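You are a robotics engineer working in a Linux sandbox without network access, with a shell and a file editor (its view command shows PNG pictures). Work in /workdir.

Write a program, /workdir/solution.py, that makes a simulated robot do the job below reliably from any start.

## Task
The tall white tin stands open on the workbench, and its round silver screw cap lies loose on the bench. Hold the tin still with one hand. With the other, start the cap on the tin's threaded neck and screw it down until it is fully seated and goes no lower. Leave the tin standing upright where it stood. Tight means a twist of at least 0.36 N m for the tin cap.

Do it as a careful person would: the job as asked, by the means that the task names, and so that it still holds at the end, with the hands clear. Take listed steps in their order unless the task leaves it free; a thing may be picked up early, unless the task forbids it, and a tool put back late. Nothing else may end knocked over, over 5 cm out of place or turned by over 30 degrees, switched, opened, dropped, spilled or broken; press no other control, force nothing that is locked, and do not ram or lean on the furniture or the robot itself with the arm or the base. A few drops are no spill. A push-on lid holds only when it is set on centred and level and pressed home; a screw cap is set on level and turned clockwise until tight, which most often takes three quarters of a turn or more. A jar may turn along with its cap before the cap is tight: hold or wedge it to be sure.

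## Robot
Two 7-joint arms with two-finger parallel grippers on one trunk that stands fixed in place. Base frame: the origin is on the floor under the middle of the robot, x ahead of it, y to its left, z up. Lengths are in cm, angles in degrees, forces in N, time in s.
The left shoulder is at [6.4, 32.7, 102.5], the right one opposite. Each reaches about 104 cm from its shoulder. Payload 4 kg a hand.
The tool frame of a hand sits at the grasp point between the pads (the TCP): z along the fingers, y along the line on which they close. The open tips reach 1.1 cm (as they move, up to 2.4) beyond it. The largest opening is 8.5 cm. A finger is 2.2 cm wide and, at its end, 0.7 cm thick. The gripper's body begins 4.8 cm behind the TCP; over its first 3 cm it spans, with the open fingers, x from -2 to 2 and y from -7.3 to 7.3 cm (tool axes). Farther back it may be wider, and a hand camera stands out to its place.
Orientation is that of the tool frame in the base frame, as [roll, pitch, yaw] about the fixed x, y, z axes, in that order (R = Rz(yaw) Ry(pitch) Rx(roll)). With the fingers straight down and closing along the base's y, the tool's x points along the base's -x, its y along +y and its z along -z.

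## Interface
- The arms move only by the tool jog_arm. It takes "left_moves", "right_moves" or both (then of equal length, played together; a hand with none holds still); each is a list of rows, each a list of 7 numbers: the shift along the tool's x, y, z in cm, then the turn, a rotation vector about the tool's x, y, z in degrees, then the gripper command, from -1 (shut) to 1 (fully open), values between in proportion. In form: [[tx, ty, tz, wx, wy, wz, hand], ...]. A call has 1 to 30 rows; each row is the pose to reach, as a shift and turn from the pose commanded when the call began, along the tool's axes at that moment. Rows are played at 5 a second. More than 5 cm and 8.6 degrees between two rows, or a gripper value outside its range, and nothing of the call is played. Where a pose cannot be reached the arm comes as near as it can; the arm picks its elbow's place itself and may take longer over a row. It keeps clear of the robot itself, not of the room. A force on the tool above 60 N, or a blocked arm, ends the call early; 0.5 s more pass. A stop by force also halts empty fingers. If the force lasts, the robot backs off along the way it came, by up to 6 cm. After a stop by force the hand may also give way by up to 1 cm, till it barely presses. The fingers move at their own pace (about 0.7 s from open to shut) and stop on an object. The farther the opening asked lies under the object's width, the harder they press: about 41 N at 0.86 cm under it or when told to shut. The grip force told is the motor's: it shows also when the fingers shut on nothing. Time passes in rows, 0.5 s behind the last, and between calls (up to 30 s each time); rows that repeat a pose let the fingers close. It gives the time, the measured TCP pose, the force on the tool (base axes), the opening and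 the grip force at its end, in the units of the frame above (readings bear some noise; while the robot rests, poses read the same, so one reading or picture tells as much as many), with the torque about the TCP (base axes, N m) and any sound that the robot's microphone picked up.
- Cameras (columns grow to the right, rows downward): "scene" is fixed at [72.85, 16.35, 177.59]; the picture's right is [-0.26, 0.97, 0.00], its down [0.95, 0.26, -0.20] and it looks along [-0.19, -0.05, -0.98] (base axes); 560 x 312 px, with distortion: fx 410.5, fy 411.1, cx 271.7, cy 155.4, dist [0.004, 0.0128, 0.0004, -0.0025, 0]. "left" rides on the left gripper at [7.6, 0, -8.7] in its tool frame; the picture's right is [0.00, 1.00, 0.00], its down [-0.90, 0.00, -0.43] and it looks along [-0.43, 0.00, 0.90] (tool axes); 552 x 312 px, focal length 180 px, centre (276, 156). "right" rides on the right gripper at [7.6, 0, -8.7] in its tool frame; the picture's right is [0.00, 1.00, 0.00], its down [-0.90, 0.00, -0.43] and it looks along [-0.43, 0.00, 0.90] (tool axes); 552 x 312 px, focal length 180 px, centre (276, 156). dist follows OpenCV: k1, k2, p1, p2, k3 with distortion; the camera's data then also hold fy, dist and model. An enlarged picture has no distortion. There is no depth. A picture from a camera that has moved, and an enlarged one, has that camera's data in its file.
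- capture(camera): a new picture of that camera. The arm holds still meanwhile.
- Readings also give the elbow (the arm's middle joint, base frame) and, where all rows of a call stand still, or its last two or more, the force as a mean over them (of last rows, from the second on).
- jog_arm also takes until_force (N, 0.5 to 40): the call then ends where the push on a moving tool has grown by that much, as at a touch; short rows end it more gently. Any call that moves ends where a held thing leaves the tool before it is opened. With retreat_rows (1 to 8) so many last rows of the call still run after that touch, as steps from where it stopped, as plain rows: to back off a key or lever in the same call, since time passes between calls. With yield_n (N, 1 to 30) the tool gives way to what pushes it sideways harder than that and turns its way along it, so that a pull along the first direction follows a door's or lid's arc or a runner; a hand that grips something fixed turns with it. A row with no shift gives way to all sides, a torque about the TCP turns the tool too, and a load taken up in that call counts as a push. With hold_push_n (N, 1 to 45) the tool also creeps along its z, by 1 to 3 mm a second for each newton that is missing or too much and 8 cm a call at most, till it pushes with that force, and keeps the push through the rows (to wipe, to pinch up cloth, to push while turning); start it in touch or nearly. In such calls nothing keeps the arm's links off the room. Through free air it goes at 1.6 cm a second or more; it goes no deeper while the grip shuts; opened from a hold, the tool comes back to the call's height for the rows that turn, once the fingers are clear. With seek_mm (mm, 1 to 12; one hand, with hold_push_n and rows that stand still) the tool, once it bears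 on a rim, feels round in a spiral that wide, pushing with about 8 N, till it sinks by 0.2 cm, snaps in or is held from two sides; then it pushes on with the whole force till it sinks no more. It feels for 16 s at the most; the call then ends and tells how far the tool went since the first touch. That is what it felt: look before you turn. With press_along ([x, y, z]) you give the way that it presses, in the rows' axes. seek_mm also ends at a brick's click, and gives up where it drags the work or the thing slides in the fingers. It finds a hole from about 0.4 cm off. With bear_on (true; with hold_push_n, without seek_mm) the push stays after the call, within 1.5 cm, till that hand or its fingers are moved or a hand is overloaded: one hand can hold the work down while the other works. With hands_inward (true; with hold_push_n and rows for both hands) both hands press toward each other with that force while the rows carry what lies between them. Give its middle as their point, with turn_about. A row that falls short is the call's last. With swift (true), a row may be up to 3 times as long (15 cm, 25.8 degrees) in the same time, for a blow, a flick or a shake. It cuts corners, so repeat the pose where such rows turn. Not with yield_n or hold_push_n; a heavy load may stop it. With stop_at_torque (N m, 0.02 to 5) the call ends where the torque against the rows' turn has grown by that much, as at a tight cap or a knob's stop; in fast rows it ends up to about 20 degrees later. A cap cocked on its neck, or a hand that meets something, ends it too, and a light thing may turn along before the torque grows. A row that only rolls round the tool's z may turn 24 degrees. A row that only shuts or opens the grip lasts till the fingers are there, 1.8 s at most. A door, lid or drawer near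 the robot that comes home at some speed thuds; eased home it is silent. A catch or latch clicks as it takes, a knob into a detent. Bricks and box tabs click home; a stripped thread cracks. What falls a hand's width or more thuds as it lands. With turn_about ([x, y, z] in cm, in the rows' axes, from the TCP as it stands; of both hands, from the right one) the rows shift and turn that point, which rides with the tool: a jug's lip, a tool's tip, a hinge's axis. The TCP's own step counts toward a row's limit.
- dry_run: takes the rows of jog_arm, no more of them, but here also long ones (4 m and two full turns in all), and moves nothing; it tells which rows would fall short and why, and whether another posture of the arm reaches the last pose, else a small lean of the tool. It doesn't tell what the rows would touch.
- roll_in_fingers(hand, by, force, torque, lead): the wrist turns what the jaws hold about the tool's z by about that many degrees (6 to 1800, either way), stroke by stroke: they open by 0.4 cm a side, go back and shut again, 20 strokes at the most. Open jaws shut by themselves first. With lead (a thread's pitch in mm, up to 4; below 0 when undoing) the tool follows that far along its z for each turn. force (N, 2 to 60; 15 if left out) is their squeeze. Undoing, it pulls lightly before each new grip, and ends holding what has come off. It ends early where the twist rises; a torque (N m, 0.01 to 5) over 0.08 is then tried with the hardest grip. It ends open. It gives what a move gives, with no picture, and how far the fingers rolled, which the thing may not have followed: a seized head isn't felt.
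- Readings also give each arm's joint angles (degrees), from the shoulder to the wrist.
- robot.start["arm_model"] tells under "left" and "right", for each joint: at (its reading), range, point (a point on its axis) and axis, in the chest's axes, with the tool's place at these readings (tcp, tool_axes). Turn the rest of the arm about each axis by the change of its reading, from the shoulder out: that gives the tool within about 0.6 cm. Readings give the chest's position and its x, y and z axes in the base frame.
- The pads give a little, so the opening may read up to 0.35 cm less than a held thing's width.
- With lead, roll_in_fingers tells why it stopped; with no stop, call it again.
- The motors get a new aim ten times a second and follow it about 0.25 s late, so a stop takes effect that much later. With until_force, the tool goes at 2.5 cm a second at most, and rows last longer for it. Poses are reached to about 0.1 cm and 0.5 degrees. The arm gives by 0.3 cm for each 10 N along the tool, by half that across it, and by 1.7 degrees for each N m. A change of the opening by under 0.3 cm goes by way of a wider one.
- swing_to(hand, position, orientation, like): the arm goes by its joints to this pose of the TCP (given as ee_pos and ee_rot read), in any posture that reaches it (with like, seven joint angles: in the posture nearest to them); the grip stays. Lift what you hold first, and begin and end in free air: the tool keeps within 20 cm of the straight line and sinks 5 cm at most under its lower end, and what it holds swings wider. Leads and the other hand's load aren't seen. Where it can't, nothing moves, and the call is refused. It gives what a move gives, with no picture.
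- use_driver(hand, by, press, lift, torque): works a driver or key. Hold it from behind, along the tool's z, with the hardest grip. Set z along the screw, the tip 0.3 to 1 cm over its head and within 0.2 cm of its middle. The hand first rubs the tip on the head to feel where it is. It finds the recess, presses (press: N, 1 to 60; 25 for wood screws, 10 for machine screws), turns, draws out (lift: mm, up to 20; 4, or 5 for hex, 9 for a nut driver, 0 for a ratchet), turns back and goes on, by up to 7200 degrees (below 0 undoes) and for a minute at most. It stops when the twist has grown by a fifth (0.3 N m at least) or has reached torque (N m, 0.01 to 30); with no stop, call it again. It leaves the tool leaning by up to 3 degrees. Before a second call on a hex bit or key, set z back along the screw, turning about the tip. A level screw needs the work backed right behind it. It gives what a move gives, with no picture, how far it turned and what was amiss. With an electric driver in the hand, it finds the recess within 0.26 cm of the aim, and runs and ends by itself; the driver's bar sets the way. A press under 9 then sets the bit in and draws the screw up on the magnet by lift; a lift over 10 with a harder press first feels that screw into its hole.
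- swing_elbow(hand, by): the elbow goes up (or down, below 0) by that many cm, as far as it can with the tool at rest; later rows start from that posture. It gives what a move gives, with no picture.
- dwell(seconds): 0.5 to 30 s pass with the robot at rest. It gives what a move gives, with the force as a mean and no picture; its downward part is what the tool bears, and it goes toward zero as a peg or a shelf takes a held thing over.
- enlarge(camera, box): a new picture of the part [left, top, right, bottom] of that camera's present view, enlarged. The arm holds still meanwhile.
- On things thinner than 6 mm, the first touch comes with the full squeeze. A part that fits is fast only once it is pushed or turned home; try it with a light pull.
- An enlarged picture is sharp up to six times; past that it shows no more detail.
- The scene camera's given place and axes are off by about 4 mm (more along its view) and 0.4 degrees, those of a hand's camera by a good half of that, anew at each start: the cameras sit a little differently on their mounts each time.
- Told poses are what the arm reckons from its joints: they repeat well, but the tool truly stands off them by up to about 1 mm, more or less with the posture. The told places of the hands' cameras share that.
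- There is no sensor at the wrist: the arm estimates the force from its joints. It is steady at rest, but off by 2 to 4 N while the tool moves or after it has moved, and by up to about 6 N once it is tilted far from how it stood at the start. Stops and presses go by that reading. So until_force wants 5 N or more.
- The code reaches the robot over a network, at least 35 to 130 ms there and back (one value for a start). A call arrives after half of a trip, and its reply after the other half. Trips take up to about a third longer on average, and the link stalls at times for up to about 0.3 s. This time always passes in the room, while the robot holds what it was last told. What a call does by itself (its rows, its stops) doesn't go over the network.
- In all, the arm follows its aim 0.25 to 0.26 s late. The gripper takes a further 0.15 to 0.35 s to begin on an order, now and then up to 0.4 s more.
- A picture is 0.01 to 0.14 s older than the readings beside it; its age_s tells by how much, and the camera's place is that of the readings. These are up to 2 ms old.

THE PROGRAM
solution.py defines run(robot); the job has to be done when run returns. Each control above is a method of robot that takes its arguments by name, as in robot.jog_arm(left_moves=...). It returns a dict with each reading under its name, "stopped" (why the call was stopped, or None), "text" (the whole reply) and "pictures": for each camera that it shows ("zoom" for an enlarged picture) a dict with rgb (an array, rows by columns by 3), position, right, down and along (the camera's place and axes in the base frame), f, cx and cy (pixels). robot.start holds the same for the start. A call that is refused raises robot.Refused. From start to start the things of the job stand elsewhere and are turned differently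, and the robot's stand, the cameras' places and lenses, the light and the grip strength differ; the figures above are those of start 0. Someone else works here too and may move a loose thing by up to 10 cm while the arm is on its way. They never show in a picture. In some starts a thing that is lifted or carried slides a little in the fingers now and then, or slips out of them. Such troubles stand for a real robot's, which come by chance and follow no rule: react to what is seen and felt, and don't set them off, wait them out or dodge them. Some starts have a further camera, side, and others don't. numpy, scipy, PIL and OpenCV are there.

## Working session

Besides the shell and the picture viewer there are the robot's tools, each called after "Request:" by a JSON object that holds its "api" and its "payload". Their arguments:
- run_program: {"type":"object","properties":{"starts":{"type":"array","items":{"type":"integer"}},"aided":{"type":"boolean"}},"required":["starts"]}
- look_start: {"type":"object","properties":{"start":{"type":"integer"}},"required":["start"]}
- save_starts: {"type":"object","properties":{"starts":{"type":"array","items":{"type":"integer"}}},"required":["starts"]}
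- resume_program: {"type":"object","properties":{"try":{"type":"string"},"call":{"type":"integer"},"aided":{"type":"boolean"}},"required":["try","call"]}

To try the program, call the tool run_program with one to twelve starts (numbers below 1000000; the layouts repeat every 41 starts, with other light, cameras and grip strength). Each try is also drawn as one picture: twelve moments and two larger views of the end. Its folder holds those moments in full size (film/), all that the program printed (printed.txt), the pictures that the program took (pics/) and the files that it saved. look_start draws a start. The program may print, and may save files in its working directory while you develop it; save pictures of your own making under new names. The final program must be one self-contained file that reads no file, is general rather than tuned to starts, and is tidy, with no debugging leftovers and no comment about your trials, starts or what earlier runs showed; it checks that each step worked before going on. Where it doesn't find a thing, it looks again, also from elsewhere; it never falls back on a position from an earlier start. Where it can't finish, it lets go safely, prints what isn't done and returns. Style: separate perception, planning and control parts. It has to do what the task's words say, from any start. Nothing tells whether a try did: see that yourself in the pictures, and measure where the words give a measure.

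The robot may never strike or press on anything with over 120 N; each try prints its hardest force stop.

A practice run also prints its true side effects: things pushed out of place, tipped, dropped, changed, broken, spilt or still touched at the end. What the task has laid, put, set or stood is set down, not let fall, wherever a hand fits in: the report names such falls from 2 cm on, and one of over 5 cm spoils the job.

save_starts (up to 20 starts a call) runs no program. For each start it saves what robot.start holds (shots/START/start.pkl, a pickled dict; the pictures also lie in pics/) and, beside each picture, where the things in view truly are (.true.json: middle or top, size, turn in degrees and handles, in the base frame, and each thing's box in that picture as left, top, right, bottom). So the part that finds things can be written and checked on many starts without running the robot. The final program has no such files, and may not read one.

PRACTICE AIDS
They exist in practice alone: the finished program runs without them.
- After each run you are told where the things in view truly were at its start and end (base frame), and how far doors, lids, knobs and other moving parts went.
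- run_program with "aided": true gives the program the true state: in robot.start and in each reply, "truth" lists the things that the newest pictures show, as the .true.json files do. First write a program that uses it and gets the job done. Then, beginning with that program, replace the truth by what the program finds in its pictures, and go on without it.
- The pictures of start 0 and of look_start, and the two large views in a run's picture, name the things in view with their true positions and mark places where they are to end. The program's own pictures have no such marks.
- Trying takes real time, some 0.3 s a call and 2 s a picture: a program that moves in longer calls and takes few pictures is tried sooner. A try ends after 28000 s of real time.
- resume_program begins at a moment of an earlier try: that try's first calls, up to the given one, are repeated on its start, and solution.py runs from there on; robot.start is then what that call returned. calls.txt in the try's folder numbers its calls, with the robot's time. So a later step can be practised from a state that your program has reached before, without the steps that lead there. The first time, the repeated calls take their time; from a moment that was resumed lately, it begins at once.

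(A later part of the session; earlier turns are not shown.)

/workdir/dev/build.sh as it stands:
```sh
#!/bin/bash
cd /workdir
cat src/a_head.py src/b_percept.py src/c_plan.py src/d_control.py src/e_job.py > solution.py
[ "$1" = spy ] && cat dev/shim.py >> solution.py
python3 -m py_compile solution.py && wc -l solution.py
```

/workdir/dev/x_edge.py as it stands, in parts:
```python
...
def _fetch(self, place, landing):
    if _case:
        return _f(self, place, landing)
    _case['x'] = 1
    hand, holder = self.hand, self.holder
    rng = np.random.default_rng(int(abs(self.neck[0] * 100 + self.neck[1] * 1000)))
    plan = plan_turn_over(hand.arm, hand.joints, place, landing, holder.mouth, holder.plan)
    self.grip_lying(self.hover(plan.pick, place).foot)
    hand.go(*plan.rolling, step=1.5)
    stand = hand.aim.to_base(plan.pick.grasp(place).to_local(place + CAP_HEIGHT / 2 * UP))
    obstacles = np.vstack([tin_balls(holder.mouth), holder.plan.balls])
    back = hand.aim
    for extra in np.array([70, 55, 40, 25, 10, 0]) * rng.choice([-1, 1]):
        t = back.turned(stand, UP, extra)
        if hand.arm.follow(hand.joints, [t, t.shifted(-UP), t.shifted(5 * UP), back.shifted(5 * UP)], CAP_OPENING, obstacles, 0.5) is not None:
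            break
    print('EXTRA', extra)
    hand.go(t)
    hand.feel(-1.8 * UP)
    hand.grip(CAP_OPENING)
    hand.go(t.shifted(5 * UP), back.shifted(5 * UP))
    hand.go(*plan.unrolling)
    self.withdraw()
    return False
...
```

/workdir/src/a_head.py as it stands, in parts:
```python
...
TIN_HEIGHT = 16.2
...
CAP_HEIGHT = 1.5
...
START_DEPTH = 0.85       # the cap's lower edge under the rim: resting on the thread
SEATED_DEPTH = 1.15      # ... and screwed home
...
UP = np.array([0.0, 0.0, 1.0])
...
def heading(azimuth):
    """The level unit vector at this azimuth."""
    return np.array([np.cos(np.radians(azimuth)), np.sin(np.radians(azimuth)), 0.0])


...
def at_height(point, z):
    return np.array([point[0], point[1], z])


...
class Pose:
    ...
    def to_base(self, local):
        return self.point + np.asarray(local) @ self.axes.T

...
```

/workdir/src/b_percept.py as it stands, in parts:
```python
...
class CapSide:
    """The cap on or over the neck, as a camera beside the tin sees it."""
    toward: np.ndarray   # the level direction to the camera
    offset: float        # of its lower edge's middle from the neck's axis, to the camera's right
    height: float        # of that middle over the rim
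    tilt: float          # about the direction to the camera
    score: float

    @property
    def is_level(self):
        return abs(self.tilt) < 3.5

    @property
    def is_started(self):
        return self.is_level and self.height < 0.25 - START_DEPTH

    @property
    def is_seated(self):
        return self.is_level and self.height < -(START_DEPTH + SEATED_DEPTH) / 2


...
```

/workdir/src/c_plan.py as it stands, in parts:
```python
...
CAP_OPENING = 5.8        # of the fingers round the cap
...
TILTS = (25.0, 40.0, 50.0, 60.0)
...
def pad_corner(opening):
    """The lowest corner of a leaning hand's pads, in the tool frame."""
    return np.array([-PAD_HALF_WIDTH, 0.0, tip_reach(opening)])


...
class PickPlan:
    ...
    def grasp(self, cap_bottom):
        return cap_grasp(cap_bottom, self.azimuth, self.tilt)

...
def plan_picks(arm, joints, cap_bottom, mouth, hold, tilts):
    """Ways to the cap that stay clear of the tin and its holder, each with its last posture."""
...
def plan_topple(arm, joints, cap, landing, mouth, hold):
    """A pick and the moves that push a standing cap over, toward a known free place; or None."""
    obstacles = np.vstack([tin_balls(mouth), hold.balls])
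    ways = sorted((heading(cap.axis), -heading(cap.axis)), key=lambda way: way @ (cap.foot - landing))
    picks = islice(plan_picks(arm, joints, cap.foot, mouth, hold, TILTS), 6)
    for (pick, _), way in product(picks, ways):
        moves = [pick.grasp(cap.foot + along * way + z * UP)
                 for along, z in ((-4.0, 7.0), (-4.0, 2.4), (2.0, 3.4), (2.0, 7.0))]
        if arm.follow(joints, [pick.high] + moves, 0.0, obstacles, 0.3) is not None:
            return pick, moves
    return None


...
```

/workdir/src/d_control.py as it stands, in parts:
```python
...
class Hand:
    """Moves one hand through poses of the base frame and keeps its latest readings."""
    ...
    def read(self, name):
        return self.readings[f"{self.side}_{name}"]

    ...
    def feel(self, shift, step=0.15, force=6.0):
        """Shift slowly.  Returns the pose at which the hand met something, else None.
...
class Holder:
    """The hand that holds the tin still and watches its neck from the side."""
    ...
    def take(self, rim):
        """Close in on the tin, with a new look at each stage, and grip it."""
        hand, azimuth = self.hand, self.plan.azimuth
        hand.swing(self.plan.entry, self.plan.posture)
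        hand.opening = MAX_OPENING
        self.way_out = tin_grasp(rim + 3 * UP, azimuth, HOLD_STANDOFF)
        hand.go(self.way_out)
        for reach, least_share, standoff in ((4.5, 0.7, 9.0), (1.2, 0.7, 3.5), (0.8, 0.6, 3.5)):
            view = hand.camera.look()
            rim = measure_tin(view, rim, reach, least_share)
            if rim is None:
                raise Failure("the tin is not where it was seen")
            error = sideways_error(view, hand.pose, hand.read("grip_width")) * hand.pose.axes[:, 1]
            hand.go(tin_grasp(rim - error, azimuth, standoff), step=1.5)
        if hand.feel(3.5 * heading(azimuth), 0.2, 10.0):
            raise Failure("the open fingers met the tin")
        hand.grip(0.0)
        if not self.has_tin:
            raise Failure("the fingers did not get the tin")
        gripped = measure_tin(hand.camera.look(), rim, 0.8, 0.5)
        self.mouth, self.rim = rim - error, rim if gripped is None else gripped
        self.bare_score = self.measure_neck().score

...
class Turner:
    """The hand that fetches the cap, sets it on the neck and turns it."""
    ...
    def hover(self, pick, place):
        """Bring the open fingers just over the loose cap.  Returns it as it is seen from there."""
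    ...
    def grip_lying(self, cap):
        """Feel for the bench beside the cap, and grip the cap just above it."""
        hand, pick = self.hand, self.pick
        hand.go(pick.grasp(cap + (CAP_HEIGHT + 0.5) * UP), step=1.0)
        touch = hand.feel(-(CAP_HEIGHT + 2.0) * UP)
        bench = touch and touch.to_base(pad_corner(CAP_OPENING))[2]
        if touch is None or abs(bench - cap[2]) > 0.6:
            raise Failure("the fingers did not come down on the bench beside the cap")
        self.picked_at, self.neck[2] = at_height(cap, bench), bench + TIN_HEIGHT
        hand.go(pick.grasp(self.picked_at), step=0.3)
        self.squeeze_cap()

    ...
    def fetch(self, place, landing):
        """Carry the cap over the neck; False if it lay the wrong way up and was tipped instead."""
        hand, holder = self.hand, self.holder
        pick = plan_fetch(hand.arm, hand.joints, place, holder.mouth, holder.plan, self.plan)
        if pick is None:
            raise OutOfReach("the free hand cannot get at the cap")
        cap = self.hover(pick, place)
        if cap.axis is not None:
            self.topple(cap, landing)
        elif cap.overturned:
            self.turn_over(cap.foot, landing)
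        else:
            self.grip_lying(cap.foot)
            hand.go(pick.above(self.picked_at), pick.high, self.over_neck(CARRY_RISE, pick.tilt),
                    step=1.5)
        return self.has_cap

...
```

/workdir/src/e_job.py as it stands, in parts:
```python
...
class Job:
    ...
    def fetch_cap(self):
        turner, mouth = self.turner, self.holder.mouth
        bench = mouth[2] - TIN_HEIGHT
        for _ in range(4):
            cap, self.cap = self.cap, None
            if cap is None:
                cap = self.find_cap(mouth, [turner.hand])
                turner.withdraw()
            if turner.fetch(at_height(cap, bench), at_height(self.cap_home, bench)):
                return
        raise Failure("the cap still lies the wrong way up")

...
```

Request:
{"api": "run_program", "payload": {"starts": [2070,2112,2154,2197,2239,2281,2324,2366,2408,2450,2493,2535]}}

```text
start 2070: the program ran to its end; ended at 246 s after 144 calls; force stops 0; side effects: none; picture: runs/027_start2070/film.png
truly, at the start (base frame, cm): mould release tin middle [71.1, 13.1, 86.1], turned -45.0 degrees
truly, at the end (base frame, cm): mould release tin middle [71.1, 13.0, 86.1], turned -43.0 degrees; tin cap middle [71.1, 13.0, 93.8], turned 69.0 degrees; good bin middle [70.7, 58.0, 81.0], turned -43.0 degrees; reject bin middle [61.5, 67.2, 81.0], turned -45.0 degrees
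truly, parts that move: first near bristle tips slides from 0 (shut) to 28 (open) mm: -0 at the start, -0 to -0 on the way, -0 at the end; second near bristle tips slides from 0 (shut) to 28 (open) mm: -0 at the start, -0 to -0 on the way, -0 at the end; first near bristle tuft turns from 0 (shut) to 50 (open) degrees: 0 at the start, 0 to 0 on the way, 0 at the end; second near bristle tuft turns from 0 (shut) to 50 (open) degrees: -0 at the start, -0 to -0 on the way, -0 at the end; first left bristle tuft turns from 0 (shut) to 50 (open) degrees: 0 at the start, 0 to 0 on the way, 0 at the end
The cap is seated and bore a twist of 0.97 N m.
The tin stands where it stood.

start 2112: the program ran to its end; ended at 218 s after 132 calls; force stops 0; side effects: none; picture: runs/027_start2112/film.png
truly, at the start (base frame, cm): mould release tin middle [71.1, 13.1, 86.1], turned -45.0 degrees
truly, at the end (base frame, cm): mould release tin middle [71.0, 13.0, 86.1], turned -43.0 degrees; tin cap middle [71.0, 13.0, 93.8], turned 71.0 degrees; good bin middle [70.7, 58.0, 81.0], turned -43.0 degrees; reject bin middle [61.5, 67.2, 81.0], turned -45.0 degrees
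truly, parts that move: first near bristle tips slides from 0 (shut) to 28 (open) mm: -0 at the start, -0 to -0 on the way, -0 at the end; second near bristle tips slides from 0 (shut) to 28 (open) mm: -0 at the start, -0 to -0 on the way, -0 at the end; first near bristle tuft turns from 0 (shut) to 50 (open) degrees: 0 at the start, 0 to 0 on the way, 0 at the end; second near bristle tuft turns from 0 (shut) to 50 (open) degrees: -0 at the start, -0 to -0 on the way, -0 at the end
The cap is seated and bore a twist of 0.62 N m.
The tin stands where it stood.

start 2154: the program ran to its end; ended at 230 s after 135 calls; force stops 0; side effects: none; picture: runs/027_start2154/film.png
truly, at the start (base frame, cm): mould release tin middle [67.5, 16.6, 86.1], turned -45.0 degrees
truly, at the end (base frame, cm): mould release tin middle [67.5, 16.5, 86.1], turned -43.0 degrees; tin cap middle [67.5, 16.5, 93.8], turned 69.0 degrees; good bin middle [67.2, 61.5, 81.0], turned -43.0 degrees; reject bin middle [58.0, 70.7, 81.0], turned -45.0 degrees
truly, parts that move: first near bristle tips slides from 0 (shut) to 28 (open) mm: -0 at the start, -0 to -0 on the way, -0 at the end; second near bristle tips slides from 0 (shut) to 28 (open) mm: -0 at the start, -0 to -0 on the way, -0 at the end; first near bristle tuft turns from 0 (shut) to 50 (open) degrees: 0 at the start, 0 to 0 on the way, 0 at the end; second near bristle tuft turns from 0 (shut) to 50 (open) degrees: -0 at the start, -0 to -0 on the way, -0 at the end; first left bristle tuft turns from 0 (shut) to 50 (open) degrees: 0 at the start, 0 to 0 on the way, 0 at the end
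The cap is seated and bore a twist of 0.96 N m.
The tin stands where it stood.

start 2197: the program ran to its end; ended at 426 s after 271 calls; force stops 0; side effects: none; picture: runs/027_start2197/film.png
truly, at the start (base frame, cm): mould release tin middle [74.6, 16.6, 86.1], turned -45.0 degrees
truly, at the end (base frame, cm): mould release tin middle [74.6, 16.6, 86.1], turned -39.0 degrees; tin cap middle [85.6, 4.9, 78.7], turned -45.0 degrees; good bin middle [74.2, 61.5, 81.0], turned -43.0 degrees; reject bin middle [65.1, 70.7, 81.0], turned -45.0 degrees
truly, parts that move: first near bristle tips slides from 0 (shut) to 28 (open) mm: -0 at the start, -0 to -0 on the way, -0 at the end; second near bristle tips slides from 0 (shut) to 28 (open) mm: -0 at the start, -0 to -0 on the way, -0 at the end; first near bristle tuft turns from 0 (shut) to 50 (open) degrees: 0 at the start, 0 to 0 on the way, 0 at the end; second near bristle tuft turns from 0 (shut) to 50 (open) degrees: -0 at the start, -0 to -0 on the way, -0 at the end; first left bristle tuft turns from 0 (shut) to 50 (open) degrees: 0 at the start, 0 to 0 on the way, 0 at the end
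Setback: the fingers did not come down on the bench beside the cap.
Setback: the fingers did not come down on the bench beside the cap.
Setback: the fingers did not come down on the bench beside the cap.
Setback: the fingers did not come down on the bench beside the cap.
Setback: the fingers did not come down on the bench beside the cap.
Setback: the fingers did not come down on the bench beside the cap.
Setback: the fingers did not come down on the bench beside the cap.
Setback: the fingers did not come down on the bench beside the cap.
Setback: the fingers did not come down on the bench beside the cap.
Setback: the fingers did not come down on the bench beside the cap.
Setback: the fingers did not come down on the bench beside the cap.
Setback: the fingers did not come down on the bench beside the cap.
Not done: the cap is not screwed down tight.

start 2239: the program ran to its end; ended at 224 s after 134 calls; force stops 0; side effects: none; picture: runs/027_start2239/film.png
truly, at the start (base frame, cm): mould release tin middle [74.6, 2.5, 86.1], turned -45.0 degrees
truly, at the end (base frame, cm): mould release tin middle [74.6, 2.5, 86.1], turned -49.0 degrees; tin cap middle [74.6, 2.5, 93.8], turned 67.0 degrees; good bin middle [74.2, 47.4, 81.0], turned -43.0 degrees; reject bin middle [65.0, 56.6, 81.0], turned -45.0 degrees; raw component middle [101.2, 35.7, 78.7], turned -38.0 degrees; batch card middle [103.9, 0.0, 78.0], turned -42.0 degrees
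truly, parts that move: second near bristle tips slides from 0 (shut) to 28 (open) mm: -0 at the start, -0 to -0 on the way, -0 at the end; second near bristle tuft turns from 0 (shut) to 50 (open) degrees: -0 at the start, -0 to -0 on the way, -0 at the end
The cap is seated and bore a twist of 0.85 N m.
The tin stands where it stood.

start 2281: the program ran to its end; ended at 218 s after 132 calls; force stops 0; side effects: none; picture: runs/027_start2281/film.png
truly, at the start (base frame, cm): mould release tin middle [64.0, 13.1, 86.1], turned -45.0 degrees
truly, at the end (base frame, cm): mould release tin middle [63.8, 13.4, 86.1], turned -53.0 degrees; tin cap middle [63.8, 13.4, 93.8], turned 48.0 degrees; good bin middle [63.6, 58.0, 81.0], turned -43.0 degrees; reject bin middle [54.4, 67.2, 81.0], turned -45.0 degrees; raw component middle [90.6, 46.4, 78.7], turned -38.0 degrees; ink pad middle [82.3, 60.5, 78.8], turned -45.0 degrees; batch card middle [93.3, 10.6, 78.0], turned -42.0 degrees; raw component middle [94.2, 42.7, 78.7], turned -44.0 degrees
The cap is seated and bore a twist of 0.68 N m.
The tin stands where it stood.

start 2324: the program ran to its end; ended at 234 s after 151 calls; force stops 0; side effects: none; picture: runs/027_start2324/film.png
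truly, at the start (base frame, cm): mould release tin middle [74.6, 16.6, 86.1], turned -45.0 degrees
truly, at the end (base frame, cm): mould release tin middle [74.6, 16.7, 86.1], turned -45.0 degrees; tin cap middle [74.6, 16.7, 93.8], turned 71.0 degrees; good bin middle [74.2, 61.5, 81.0], turned -43.0 degrees; reject bin middle [65.0, 70.7, 81.0], turned -45.0 degrees
truly, parts that move: first near bristle tips slides from 0 (shut) to 28 (open) mm: -0 at the start, -0 to -0 on the way, -0 at the end; second near bristle tips slides from 0 (shut) to 28 (open) mm: -0 at the start, -0 to -0 on the way, -0 at the end; first near bristle tuft turns from 0 (shut) to 50 (open) degrees: 0 at the start, 0 to 0 on the way, 0 at the end; second near bristle tuft turns from 0 (shut) to 50 (open) degrees: -0 at the start, -0 to -0 on the way, -0 at the end; first left bristle tuft turns from 0 (shut) to 50 (open) degrees: 0 at the start, 0 to 0 on the way, 0 at the end; first left bristle tips slides from 0 (shut) to 28 (open) mm: -0 at the start, -0 to -0 on the way, -0 at the end
The cap is seated and bore a twist of 1.16 N m.
The tin stands where it stood.

start 2366: the program ran to its end; ended at 237 s after 143 calls; force stops 0; side effects: none; picture: runs/027_start2366/film.png
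truly, at the start (base frame, cm): mould release tin middle [44.5, -41.0, 86.1], turned -90.0 degrees; tin cap middle [44.0, -57.0, 78.7], turned -90.0 degrees
truly, at the end (base frame, cm): mould release tin middle [44.5, -41.1, 86.1], turned -88.0 degrees; tin cap middle [44.5, -41.1, 93.8], turned 36.0 degrees; good bin middle [76.0, -9.0, 81.0], turned -88.0 degrees; reject bin middle [76.0, 4.0, 81.0], turned -90.0 degrees
truly, parts that move: first near bristle tips slides from 0 (shut) to 28 (open) mm: -0 at the start, -0 to -0 on the way, -0 at the end; second near bristle tips slides from 0 (shut) to 28 (open) mm: -0 at the start, -0 to -0 on the way, -0 at the end; first near bristle tuft turns from 0 (shut) to 50 (open) degrees: 0 at the start, 0 to 0 on the way, 0 at the end; second near bristle tuft turns from 0 (shut) to 50 (open) degrees: -0 at the start, -0 to -0 on the way, -0 at the end
The cap is seated and bore a twist of 0.66 N m.
The tin stands where it stood.

start 2408: the program ran to its end; ended at 218 s after 134 calls; force stops 0; side effects: none; picture: runs/027_start2408/film.png
truly, at the start (base frame, cm): mould release tin middle [71.1, -8.1, 86.1], turned -45.0 degrees
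truly, at the end (base frame, cm): mould release tin middle [71.0, -8.1, 86.1], turned -46.0 degrees; tin cap middle [71.0, -8.1, 93.8], turned 67.0 degrees; good bin middle [70.7, 36.8, 81.0], turned -43.0 degrees; reject bin middle [61.5, 46.0, 81.0], turned -45.0 degrees; raw component middle [97.6, 25.1, 78.7], turned -38.0 degrees; ink pad middle [89.4, 39.3, 78.8], turned -45.0 degrees; raw component middle [101.3, 21.5, 78.7], turned -44.0 degrees; batch card middle [100.4, -10.6, 78.0], turned -42.0 degrees
The cap is seated and bore a twist of 0.62 N m.
The tin stands where it stood.

start 2450: the program ran to its end; ended at 333 s after 197 calls; force stops 0; side effects: none; picture: runs/027_start2450/film.png
truly, at the start (base frame, cm): mould release tin middle [67.5, 16.6, 86.1], turned -45.0 degrees
truly, at the end (base frame, cm): mould release tin middle [67.4, 16.5, 86.1], turned -44.0 degrees; tin cap middle [67.4, 16.5, 93.8], turned -98.0 degrees; good bin middle [67.2, 61.5, 81.0], turned -43.0 degrees; reject bin middle [58.0, 70.7, 81.0], turned -45.0 degrees
truly, parts that move: first near bristle tips slides from 0 (shut) to 28 (open) mm: -0 at the start, -0 to -0 on the way, -0 at the end; second near bristle tips slides from 0 (shut) to 28 (open) mm: -0 at the start, -0 to -0 on the way, -0 at the end; first near bristle tuft turns from 0 (shut) to 50 (open) degrees: 0 at the start, 0 to 0 on the way, 0 at the end; second near bristle tuft turns from 0 (shut) to 50 (open) degrees: -0 at the start, -0 to -0 on the way, -0 at the end; first left bristle tuft turns from 0 (shut) to 50 (open) degrees: 0 at the start, 0 to 0 on the way, 0 at the end; first left bristle tips slides from 0 (shut) to 28 (open) mm: -0 at the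 start, -0 to -0 on the way, -0 at the end
Setback: stopped in row 16 (right hand): the held thing left the tool; the commanded pose is now the measured one.
The cap is seated and bore a twist of 1.02 N m.
The tin stands where it stood.

start 2493: the program ran to its end; ended at 221 s after 135 calls; force stops 0; side effects: none; picture: runs/027_start2493/film.png
truly, at the start (base frame, cm): mould release tin middle [67.5, 2.5, 86.1], turned -45.0 degrees
truly, at the end (base frame, cm): mould release tin middle [67.5, 2.3, 86.1], turned -51.0 degrees; tin cap middle [67.5, 2.3, 93.8], turned 66.0 degrees; good bin middle [67.2, 47.4, 81.0], turned -43.0 degrees; reject bin middle [58.0, 56.6, 81.0], turned -45.0 degrees; raw component middle [94.1, 35.7, 78.7], turned -38.0 degrees; ink pad middle [85.9, 49.9, 78.8], turned -45.0 degrees; batch card middle [96.9, 0.0, 78.0], turned -42.0 degrees
The cap is seated and bore a twist of 0.71 N m.
The tin stands where it stood.

start 2535: the program ran to its end; ended at 220 s after 138 calls; force stops 0; side effects: none; picture: runs/027_start2535/film.png
truly, at the start (base frame, cm): mould release tin middle [71.1, -1.1, 86.1], turned -45.0 degrees
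truly, at the end (base frame, cm): mould release tin middle [71.1, -1.2, 86.1], turned -52.0 degrees; tin cap middle [71.1, -1.2, 93.8], turned 62.0 degrees; good bin middle [70.7, 43.8, 81.0], turned -43.0 degrees; reject bin middle [61.5, 53.0, 81.0], turned -45.0 degrees; raw component middle [97.7, 32.2, 78.7], turned -38.0 degrees; ink pad middle [89.4, 46.3, 78.8], turned -45.0 degrees; batch card middle [100.4, -3.5, 78.0], turned -42.0 degrees
truly, parts that move: first near bristle tips slides from 0 (shut) to 28 (open) mm: -0 at the start, -0 to -0 on the way, -0 at the end; second near bristle tips slides from 0 (shut) to 28 (open) mm: -0 at the start, -0 to -0 on the way, -0 at the end; first near bristle tuft turns from 0 (shut) to 50 (open) degrees: 0 at the start, 0 to 0 on the way, 0 at the end; second near bristle tuft turns from 0 (shut) to 50 (open) degrees: -0 at the start, -0 to -0 on the way, -0 at the end
The cap is seated and bore a twist of 0.81 N m.
The tin stands where it stood.
```

```bash
cd /workdir && cat > dev/x_bench.py <<'E'


ATTEMPTS = 3
_feel = Hand.feel
def _f(self, shift, *a, **k):
    start = self.aim
    r = _feel(self, shift, *a, **k)
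    print('feel', self.side, np.round(start.point, 2), np.round(shift, 2), r and np.round(r.point, 2), r and round(r.to_base(pad_corner(CAP_OPENING))[2], 2))
    return r
Hand.feel = _f
_gl = Turner.grip_lying
def _g(self, cap):
    print('cap', cap, 'mouth', self.holder.mouth, 'tilt', self.pick.tilt)
    return _gl(self, cap)
Turner.grip_lying = _g
_mt = measure_tin
def measure_tin(*a):
    r = _mt(*a); print('tin', r); return r
E
cat src/a_head.py src/b_percept.py src/c_plan.py src/d_control.py src/e_job.py dev/x_bench.py dev/shim.py > solution.py
```

```text
(no output)
```

Request:
{"api": "run_program", "payload": {"starts": [2197], "aided": true}}

```text
start 2197: the program ran to its end; ended at 151 s after 89 calls; force stops 0; side effects: none; picture: runs/028_start2197/film.png
truly, at the start (base frame, cm): mould release tin middle [74.6, 16.6, 86.1], turned -45.0 degrees
truly, at the end (base frame, cm): mould release tin middle [74.6, 16.6, 86.1], turned -43.0 degrees; tin cap middle [85.6, 4.9, 78.7], turned -45.0 degrees; good bin middle [74.2, 61.5, 81.0], turned -43.0 degrees; reject bin middle [65.1, 70.7, 81.0], turned -45.0 degrees
truly, parts that move: first near bristle tips slides from 0 (shut) to 28 (open) mm: -0 at the start, -0 to -0 on the way, -0 at the end; second near bristle tips slides from 0 (shut) to 28 (open) mm: -0 at the start, -0 to -0 on the way, -0 at the end; first near bristle tuft turns from 0 (shut) to 50 (open) degrees: 0 at the start, 0 to 0 on the way, 0 at the end; second near bristle tuft turns from 0 (shut) to 50 (open) degrees: -0 at the start, -0 to -0 on the way, -0 at the end
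tin [74.63517468 16.39696243 94.67247356]
tin [74.59767468 16.47196243 94.65997356]
tin [74.56434134 16.4886291  94.72664023]
feel left [71.89 18.75 88.03] [ 2.74 -2.18  0.  ] None None
tin [74.63100801 16.52196243 94.72664023]
cap [85.49776072  4.93219253 78.52698508] mouth [74.62999131 16.57057398 94.72698508] tilt 40.0
feel right [84.92  4.66 83.2 ] [-0.  -0.  -3.5] [84.91  4.59 80.11] 77.89
Setback: the fingers did not come down on the bench beside the cap.
cap [85.49341134  4.94976404 78.52698508] mouth [74.62999131 16.57057398 94.72698508] tilt 40.0
feel right [84.92  4.68 83.2 ] [-0.  -0.  -3.5] [84.84  4.64 80.11] 77.89
Setback: the fingers did not come down on the bench beside the cap.
cap [85.52493897  4.96438559 78.52698508] mouth [74.62999131 16.57057398 94.72698508] tilt 40.0
feel right [84.95  4.69 83.2 ] [-0.  -0.  -3.5] [84.98  4.66 80.11] 77.89
Setback: the fingers did not come down on the bench beside the cap.
Not done: the cap is not screwed down tight.
```

```bash
cd /workdir && cp dev/solution_025.py solution.py; grep -B1 -A1 "until_force': 6" runs/028_start2197/spy.txt | sed -E "s/\[\('mould.*\)\] //" | cut -c1-260
```

```text
33 jog_arm {} right 59.4 [84.89, 4.55, 83.2] [-179.8, -40.0, 25.1] 5.85 [25.8, 66.4, 1.3, 46.8, -2.2, 26.7, 1.1] [-1.1, 0.5, 0.3] []
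34 jog_arm {'until_force': 6.0} right 65.1 [84.91, 4.59, 80.11] [-179.9, -40.0, 25.2] 5.85 [25.8, 68.9, 1.3, 47.2, -2.2, 23.9, 1.0] [-3.4, -0.5, 1.7] ["stopped in row 25 (right hand): the force on the tool changed by as much as was asked; the commanded pose no
35 dwell {'seconds': 0.5}  66.1 [84.92, 4.6, 80.12] [-179.9, -40.0, 25.1] 5.85 [25.8, 68.9, 1.2, 47.1, -2.2, 23.9, 1.1] [-2.9, -0.4, 1.3] []
--
53 jog_arm {} right 89.8 [84.82, 4.6, 83.14] [179.9, -39.6, 25.4] 5.81 [25.6, 66.6, 0.5, 46.2, -0.7, 27.7, 0.3] [-2.5, -0.4, 0.0] []
54 jog_arm {'until_force': 6.0} right 95.3 [84.84, 4.64, 80.11] [180.0, -39.6, 25.4] 5.85 [25.6, 69.1, 0.5, 46.4, -0.7, 24.9, 0.3] [-4.1, -0.6, 0.9] ["stopped in row 25 (right hand): the force on the tool changed by as much as was asked; the commanded pose now
55 dwell {'seconds': 0.5}  96.4 [84.85, 4.65, 80.11] [179.9, -39.6, 25.4] 5.85 [25.6, 69.1, 0.5, 46.4, -0.7, 24.9, 0.3] [-3.6, -0.6, 0.7] []
--
73 jog_arm {} right 119.9 [84.98, 4.61, 83.27] [180.0, -40.2, 25.4] 5.85 [25.7, 66.5, 0.9, 46.7, -1.7, 26.6, 1.1] [-1.8, -0.5, -0.7] []
74 jog_arm {'until_force': 6.0} right 125.3 [84.98, 4.66, 80.11] [180.0, -40.2, 25.4] 5.85 [25.7, 69.0, 0.9, 47.1, -1.7, 23.7, 1.1] [-2.9, -1.1, 3.8] ["stopped in row 24 (right hand): the force on the tool changed by as much as was asked; the commanded pose no
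75 dwell {'seconds': 0.5}  126.3 [84.98, 4.67, 80.11] [180.0, -40.2, 25.4] 5.85 [25.7, 69.0, 0.9, 47.1, -1.7, 23.7, 1.1] [-2.6, -1.2, 3.1] []
```

```bash
cd /workdir && python3 - <<'E'
import glob,re,numpy as np
np.set_printoptions(precision=2,suppress=True,linewidth=200)
sh=[[],[],[],[]]; z=[]; bare=[]; hov=[]; started=[]; seated=[]; marg=[]; hd=[]
seen=set()
for run in sorted(glob.glob('runs/01[5689]_start*')+glob.glob('runs/02[03]_start*')):
    try: d=open(run+'/dbg.txt').read()
    except: continue
    st=run.split('start')[1]
    t=re.findall(r'tin \[ ?(\S+) +(\S+) +(\S+) ?\] (\S+)',d)
    if run[5:8]=='019': t=t[1:]
    if len(t)>=4 and st not in seen:
        for k in range(4): sh[k].append(float(t[k][3]))
        z.append(float(t[3][2])-94.2)
    s=[tuple(map(float,m)) for m in re.findall(r'offset=(\S+), height=(\S+), tilt=(\S+), score=(\S+)\)',d)]
    if run[5:8] in('015','016','018') and len(s)>=4:
        bare.append(s[0][3]); hov.append(s[-3]); started.append(s[-2]); seated.append(s[-1]); marg.append(min(x[3] for x in s[-3:])-s[0][3])
    seen.add(st)
for k in range(4): print('share',k,np.sort(sh[k])[:8],np.median(sh[k]))
print('z err',np.sort(z),np.std(z))
print('bare',np.sort(bare)[[0,len(bare)//2,-3,-2,-1]])
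for n,a in(('hover',hov),('started',started),('seated',seated)):
    a=np.array(a); print(n,'height',np.sort(a[:,1])[[0,1,len(a)//2,-3,-2,-1]],'tilt',np.sort(np.abs(a[:,2]))[-4:],'score',np.sort(a[:,3])[:5])
print('margin over bare',np.sort(marg)[:6])
print('seated-started',np.sort(np.array(seated)[:,1]-np.array(started)[:,1]))
E
```

```text
share 0 [0.84 0.84 0.84 0.85 0.85 0.85 0.86 0.86] 0.871
share 1 [0.75 0.8  0.82 0.82 0.82 0.83 0.83 0.83] 0.856
share 2 [0.68 0.69 0.7  0.71 0.73 0.74 0.74 0.74] 0.777
share 3 [0.64 0.64 0.65 0.66 0.66 0.66 0.67 0.67] 0.687
z err [-0.42 -0.41 -0.31 -0.26 -0.25 -0.19 -0.18 -0.16 -0.14 -0.11 -0.06 -0.02  0.    0.    0.01  0.03  0.05  0.07  0.08  0.08  0.08  0.1   0.11  0.12  0.12  0.13  0.13  0.16  0.16  0.17  0.19  0.25  0.27
  0.39  0.4 ] 0.1975965793308803
bare [0.77 0.9  1.12 1.13 1.26]
hover height [-1.25  0.76  0.85  0.93  0.94  0.94] tilt [1.12 1.5  2.25 5.25] score [0.83 1.9  1.91 1.92 1.92]
started height [-1.24 -0.91 -0.84 -0.79 -0.79 -0.79] tilt [1.12 1.12 1.88 5.62] score [0.82 2.05 2.14 2.2  2.24]
seated height [-1.26 -1.21 -1.16 -1.12 -1.11 -1.1 ] tilt [1.88 2.62 2.62 4.88] score [0.82 1.91 2.03 2.04 2.05]
margin over bare [0.02 0.78 0.79 0.81 0.84 0.89]
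seated-started [-0.39 -0.37 -0.36 -0.35 -0.35 -0.34 -0.34 -0.34 -0.34 -0.34 -0.34 -0.33 -0.32 -0.32 -0.32 -0.31 -0.31 -0.31 -0.31 -0.3  -0.3  -0.3  -0.3  -0.3  -0.29 -0.28 -0.02]
```

```bash
cd /workdir && for r in runs/019_start*; do grep -m1 " tin \[" $r/dbg.txt; done; python3 - <<'E'
def edit(p, pairs):
    s=open(p).read()
    for a,b in pairs:
        assert s.count(a)==1,(p,a,s.count(a))
        s=s.replace(a,b)
    open(p,'w').write(s)
edit('src/b_percept.py',[
('''    @property
    def is_started(self):
        return self.is_level and self.height < 0.25 - START_DEPTH

    @property
    def is_seated(self):
        return self.is_level and self.height < -(START_DEPTH + SEATED_DEPTH) / 2
''','''    @property
    def is_started(self):
        return self.is_seated or (self.is_level and self.height < 0.25 - START_DEPTH)

    @property
    def is_seated(self):
        return abs(self.tilt) < 6.0 and self.height < -(START_DEPTH + SEATED_DEPTH) / 2
''')])
edit('src/c_plan.py',[
('''    ways = sorted((heading(cap.axis), -heading(cap.axis)), key=lambda way: way @ (cap.foot - landing))
    picks = islice(plan_picks(arm, joints, cap.foot, mouth, hold, TILTS), 6)
    for (pick, _), way in product(picks, ways):
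        moves = [pick.grasp(cap.foot + along * way + z * UP)
''','''    foot = at_height(cap.foot, landing[2])
    ways = sorted((heading(cap.axis), -heading(cap.axis)), key=lambda way: way @ (foot - landing))
    picks = islice(plan_picks(arm, joints, foot, mouth, hold, TILTS), 6)
    for (pick, _), way in product(picks, ways):
        moves = [pick.grasp(foot + along * way + z * UP)
''')])
edit('src/d_control.py',[
('((4.5, 0.7, 9.0), (1.2, 0.7, 3.5), (0.8, 0.6, 3.5))','((4.5, 0.7, 9.0), (1.2, 0.62, 3.5), (0.8, 0.55, 3.5))'),
('''        """Feel for the bench beside the cap, and grip the cap just above it."""
''','''        """Feel for the bench, whose height the cameras tell only roughly, and grip the cap over it."""
'''),
('''        touch = hand.feel(-(CAP_HEIGHT + 2.0) * UP)
''','''        touch = hand.feel(-(CAP_HEIGHT + 2.5) * UP)
'''),
('''        if touch is None or abs(bench - cap[2]) > 0.6:
''','''        if touch is None or bench > cap[2] + 2 * CAP_HEIGHT / 3:
'''),
('''        cap = self.hover(pick, place)
        if cap.axis''','''        cap = self.hover(pick, place)
        landing = at_height(landing, self.neck[2] - TIN_HEIGHT)
        if cap.axis'''),
])
edit('src/e_job.py',[
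('''        bench = mouth[2] - TIN_HEIGHT
''',''),
('''            if turner.fetch(at_height(cap, bench), at_height(self.cap_home, bench)):
''','''            if turner.fetch(at_height(cap, mouth[2] - TIN_HEIGHT), self.cap_home):
'''),
])
E
bash dev/build.sh; awk 'length>104' solution.py
cat > dev/x_zerr.py <<'E'


# dev test: a large error of the holder's camera in height, with the cap first stood on edge
_take = Holder.take
def _t(self, rim):
    _take(self, rim)
    err = 0.75 if int(self.mouth[1]) % 2 else -0.75
    self.mouth = at_height(self.mouth, 94.2 + err)
    print('ZERR', err)
Holder.take = _t
E
sed -e 's/^    plan = plan_turn_over(hand.arm, hand.joints, place, landing/    landing = at_height(landing, 77.9)\n&/' -e '/^def _sd/,$d' dev/x_edge.py > dev/x_edge2.py
cat src/a_head.py src/b_percept.py src/c_plan.py src/d_control.py src/e_job.py dev/x_zerr.py dev/x_edge2.py dev/shim.py > solution.py; python3 -m py_compile solution.py
```

```text
8 tin [79.2  17.12 93.17] 0.544
8 tin [67.48  5.64 93.47] 0.465
8 tin [78.22 17.86 92.73] 0.485
8 tin [74.62  2.51 94.42] 0.841
8 tin [ 66.22 -15.61  91.  ] 0.366
9 tin [68.82 20.64 95.13] 0.490
1364 solution.py
```

Request:
{"api": "run_program", "payload": {"starts": [2197,0,26,5], "aided": true}}

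```text
start 2197: the program ran to its end; ended at 319 s after 191 calls; force stops 0; side effects: none; picture: runs/029_start2197/film.png
truly, at the start (base frame, cm): mould release tin middle [74.6, 16.6, 86.1], turned -45.0 degrees
truly, at the end (base frame, cm): mould release tin middle [74.6, 16.7, 86.1], turned -42.0 degrees; tin cap middle [74.6, 16.7, 93.8], turned -26.0 degrees; good bin middle [74.2, 61.5, 81.0], turned -43.0 degrees; reject bin middle [65.1, 70.7, 81.0], turned -45.0 degrees
truly, parts that move: first near bristle tips slides from 0 (shut) to 28 (open) mm: -0 at the start, -0 to -0 on the way, -0 at the end; second near bristle tips slides from 0 (shut) to 28 (open) mm: -0 at the start, -0 to -0 on the way, -0 at the end; first near bristle tuft turns from 0 (shut) to 50 (open) degrees: 0 at the start, 0 to 0 on the way, 0 at the end; second near bristle tuft turns from 0 (shut) to 50 (open) degrees: -0 at the start, -0 to -0 on the way, -0 at the end
ZERR -0.75
EXTRA 25
The cap is seated and bore a twist of 0.55 N m.
The tin stands where it stood.

start 0: the program ran to its end; ended at 396 s after 219 calls; force stops 0; side effects: none; picture: runs/029_start0/film.png
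truly, at the start (base frame, cm): mould release tin middle [71.1, 13.1, 86.1], turned -45.0 degrees
truly, at the end (base frame, cm): mould release tin middle [71.1, 13.0, 86.1], turned -43.0 degrees; tin cap middle [71.1, 13.0, 93.8], turned 93.0 degrees; good bin middle [70.7, 58.0, 81.0], turned -43.0 degrees; reject bin middle [61.5, 67.2, 81.0], turned -45.0 degrees
truly, parts that move: first near bristle tips slides from 0 (shut) to 28 (open) mm: -0 at the start, -0 to -0 on the way, -0 at the end; second near bristle tips slides from 0 (shut) to 28 (open) mm: -0 at the start, -0 to -0 on the way, -0 at the end; first near bristle tuft turns from 0 (shut) to 50 (open) degrees: 0 at the start, 0 to 0 on the way, 0 at the end; second near bristle tuft turns from 0 (shut) to 50 (open) degrees: -0 at the start, -0 to -0 on the way, -0 at the end; first left bristle tuft turns from 0 (shut) to 50 (open) degrees: 0 at the start, 0 to 0 on the way, 0 at the end; first left bristle tips slides from 0 (shut) to 28 (open) mm: -0 at the start, -0 to -0 on the way, -0 at the end; near nipper jaw turns from 0 (shut) to 7 (open) degrees: 7 at the start, 7 to 7 on the way, 7 at the end
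ZERR -0.75
EXTRA -25
The cap is seated and bore a twist of 0.85 N m.
The tin stands where it stood.

start 26: the program ran to its end; ended at 318 s after 182 calls; force stops 0; side effects: none; picture: runs/029_start26/film.png
truly, at the start (base frame, cm): mould release tin middle [64.0, 13.1, 86.1], turned -45.0 degrees
truly, at the end (base frame, cm): mould release tin middle [63.9, 13.0, 86.1], turned -47.0 degrees; tin cap middle [63.9, 13.0, 93.8], turned -138.0 degrees; good bin middle [63.6, 58.0, 81.0], turned -43.0 degrees; reject bin middle [54.4, 67.2, 81.0], turned -45.0 degrees; raw component middle [90.6, 46.4, 78.7], turned -38.0 degrees; ink pad middle [82.3, 60.5, 78.8], turned -45.0 degrees; batch card middle [93.3, 10.6, 78.0], turned -42.0 degrees; raw component middle [94.2, 42.7, 78.7], turned -44.0 degrees
ZERR -0.75
EXTRA -40
The cap is seated and bore a twist of 0.56 N m.
The tin stands where it stood.

start 5: the program ran to its end; ended at 500 s after 274 calls; force stops 0; side effects: none; picture: runs/029_start5/film.png
truly, at the start (base frame, cm): mould release tin middle [49.5, -36.0, 86.1], turned -90.0 degrees; tin cap middle [49.0, -52.0, 78.7], turned -90.0 degrees
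truly, at the end (base frame, cm): mould release tin middle [49.4, -36.1, 86.1], turned -87.0 degrees; tin cap middle [49.4, -36.1, 93.8], turned 79.0 degrees; good bin middle [81.0, -4.0, 81.0], turned -88.0 degrees
truly, parts that move: first near bristle tips slides from 0 (shut) to 28 (open) mm: -0 at the start, -0 to -0 on the way, -0 at the end; second near bristle tips slides from 0 (shut) to 28 (open) mm: -0 at the start, -0 to -0 on the way, -0 at the end; first near bristle tuft turns from 0 (shut) to 50 (open) degrees: 0 at the start, 0 to 0 on the way, 0 at the end; second near bristle tuft turns from 0 (shut) to 50 (open) degrees: -0 at the start, -0 to -0 on the way, -0 at the end; first left bristle tuft turns from 0 (shut) to 50 (open) degrees: 0 at the start, 0 to 0 on the way, 0 at the end; first left bristle tips slides from 0 (shut) to 28 (open) mm: -0 at the start, -0 to -0 on the way, -0 at the end; near nipper jaw turns from 0 (shut) to 7 (open) degrees: 7 at the start, 7 to 7 on the way, 7 at the end
ZERR 0.75
EXTRA -40
Setback: stopped in row 14 (right hand): the held thing left the tool; the commanded pose is now the measured one.
Setback: stopped in row 22 (right hand): the held thing left the tool; the commanded pose is now the measured one.
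The cap is seated and bore a twist of 0.63 N m.
The tin stands where it stood.
```

```bash
cd /workdir && bash dev/build.sh && cp solution.py dev/solution_030.py && grep -c -E "dbg|truth|_Spy" solution.py
```

```text
1364 solution.py
0
```

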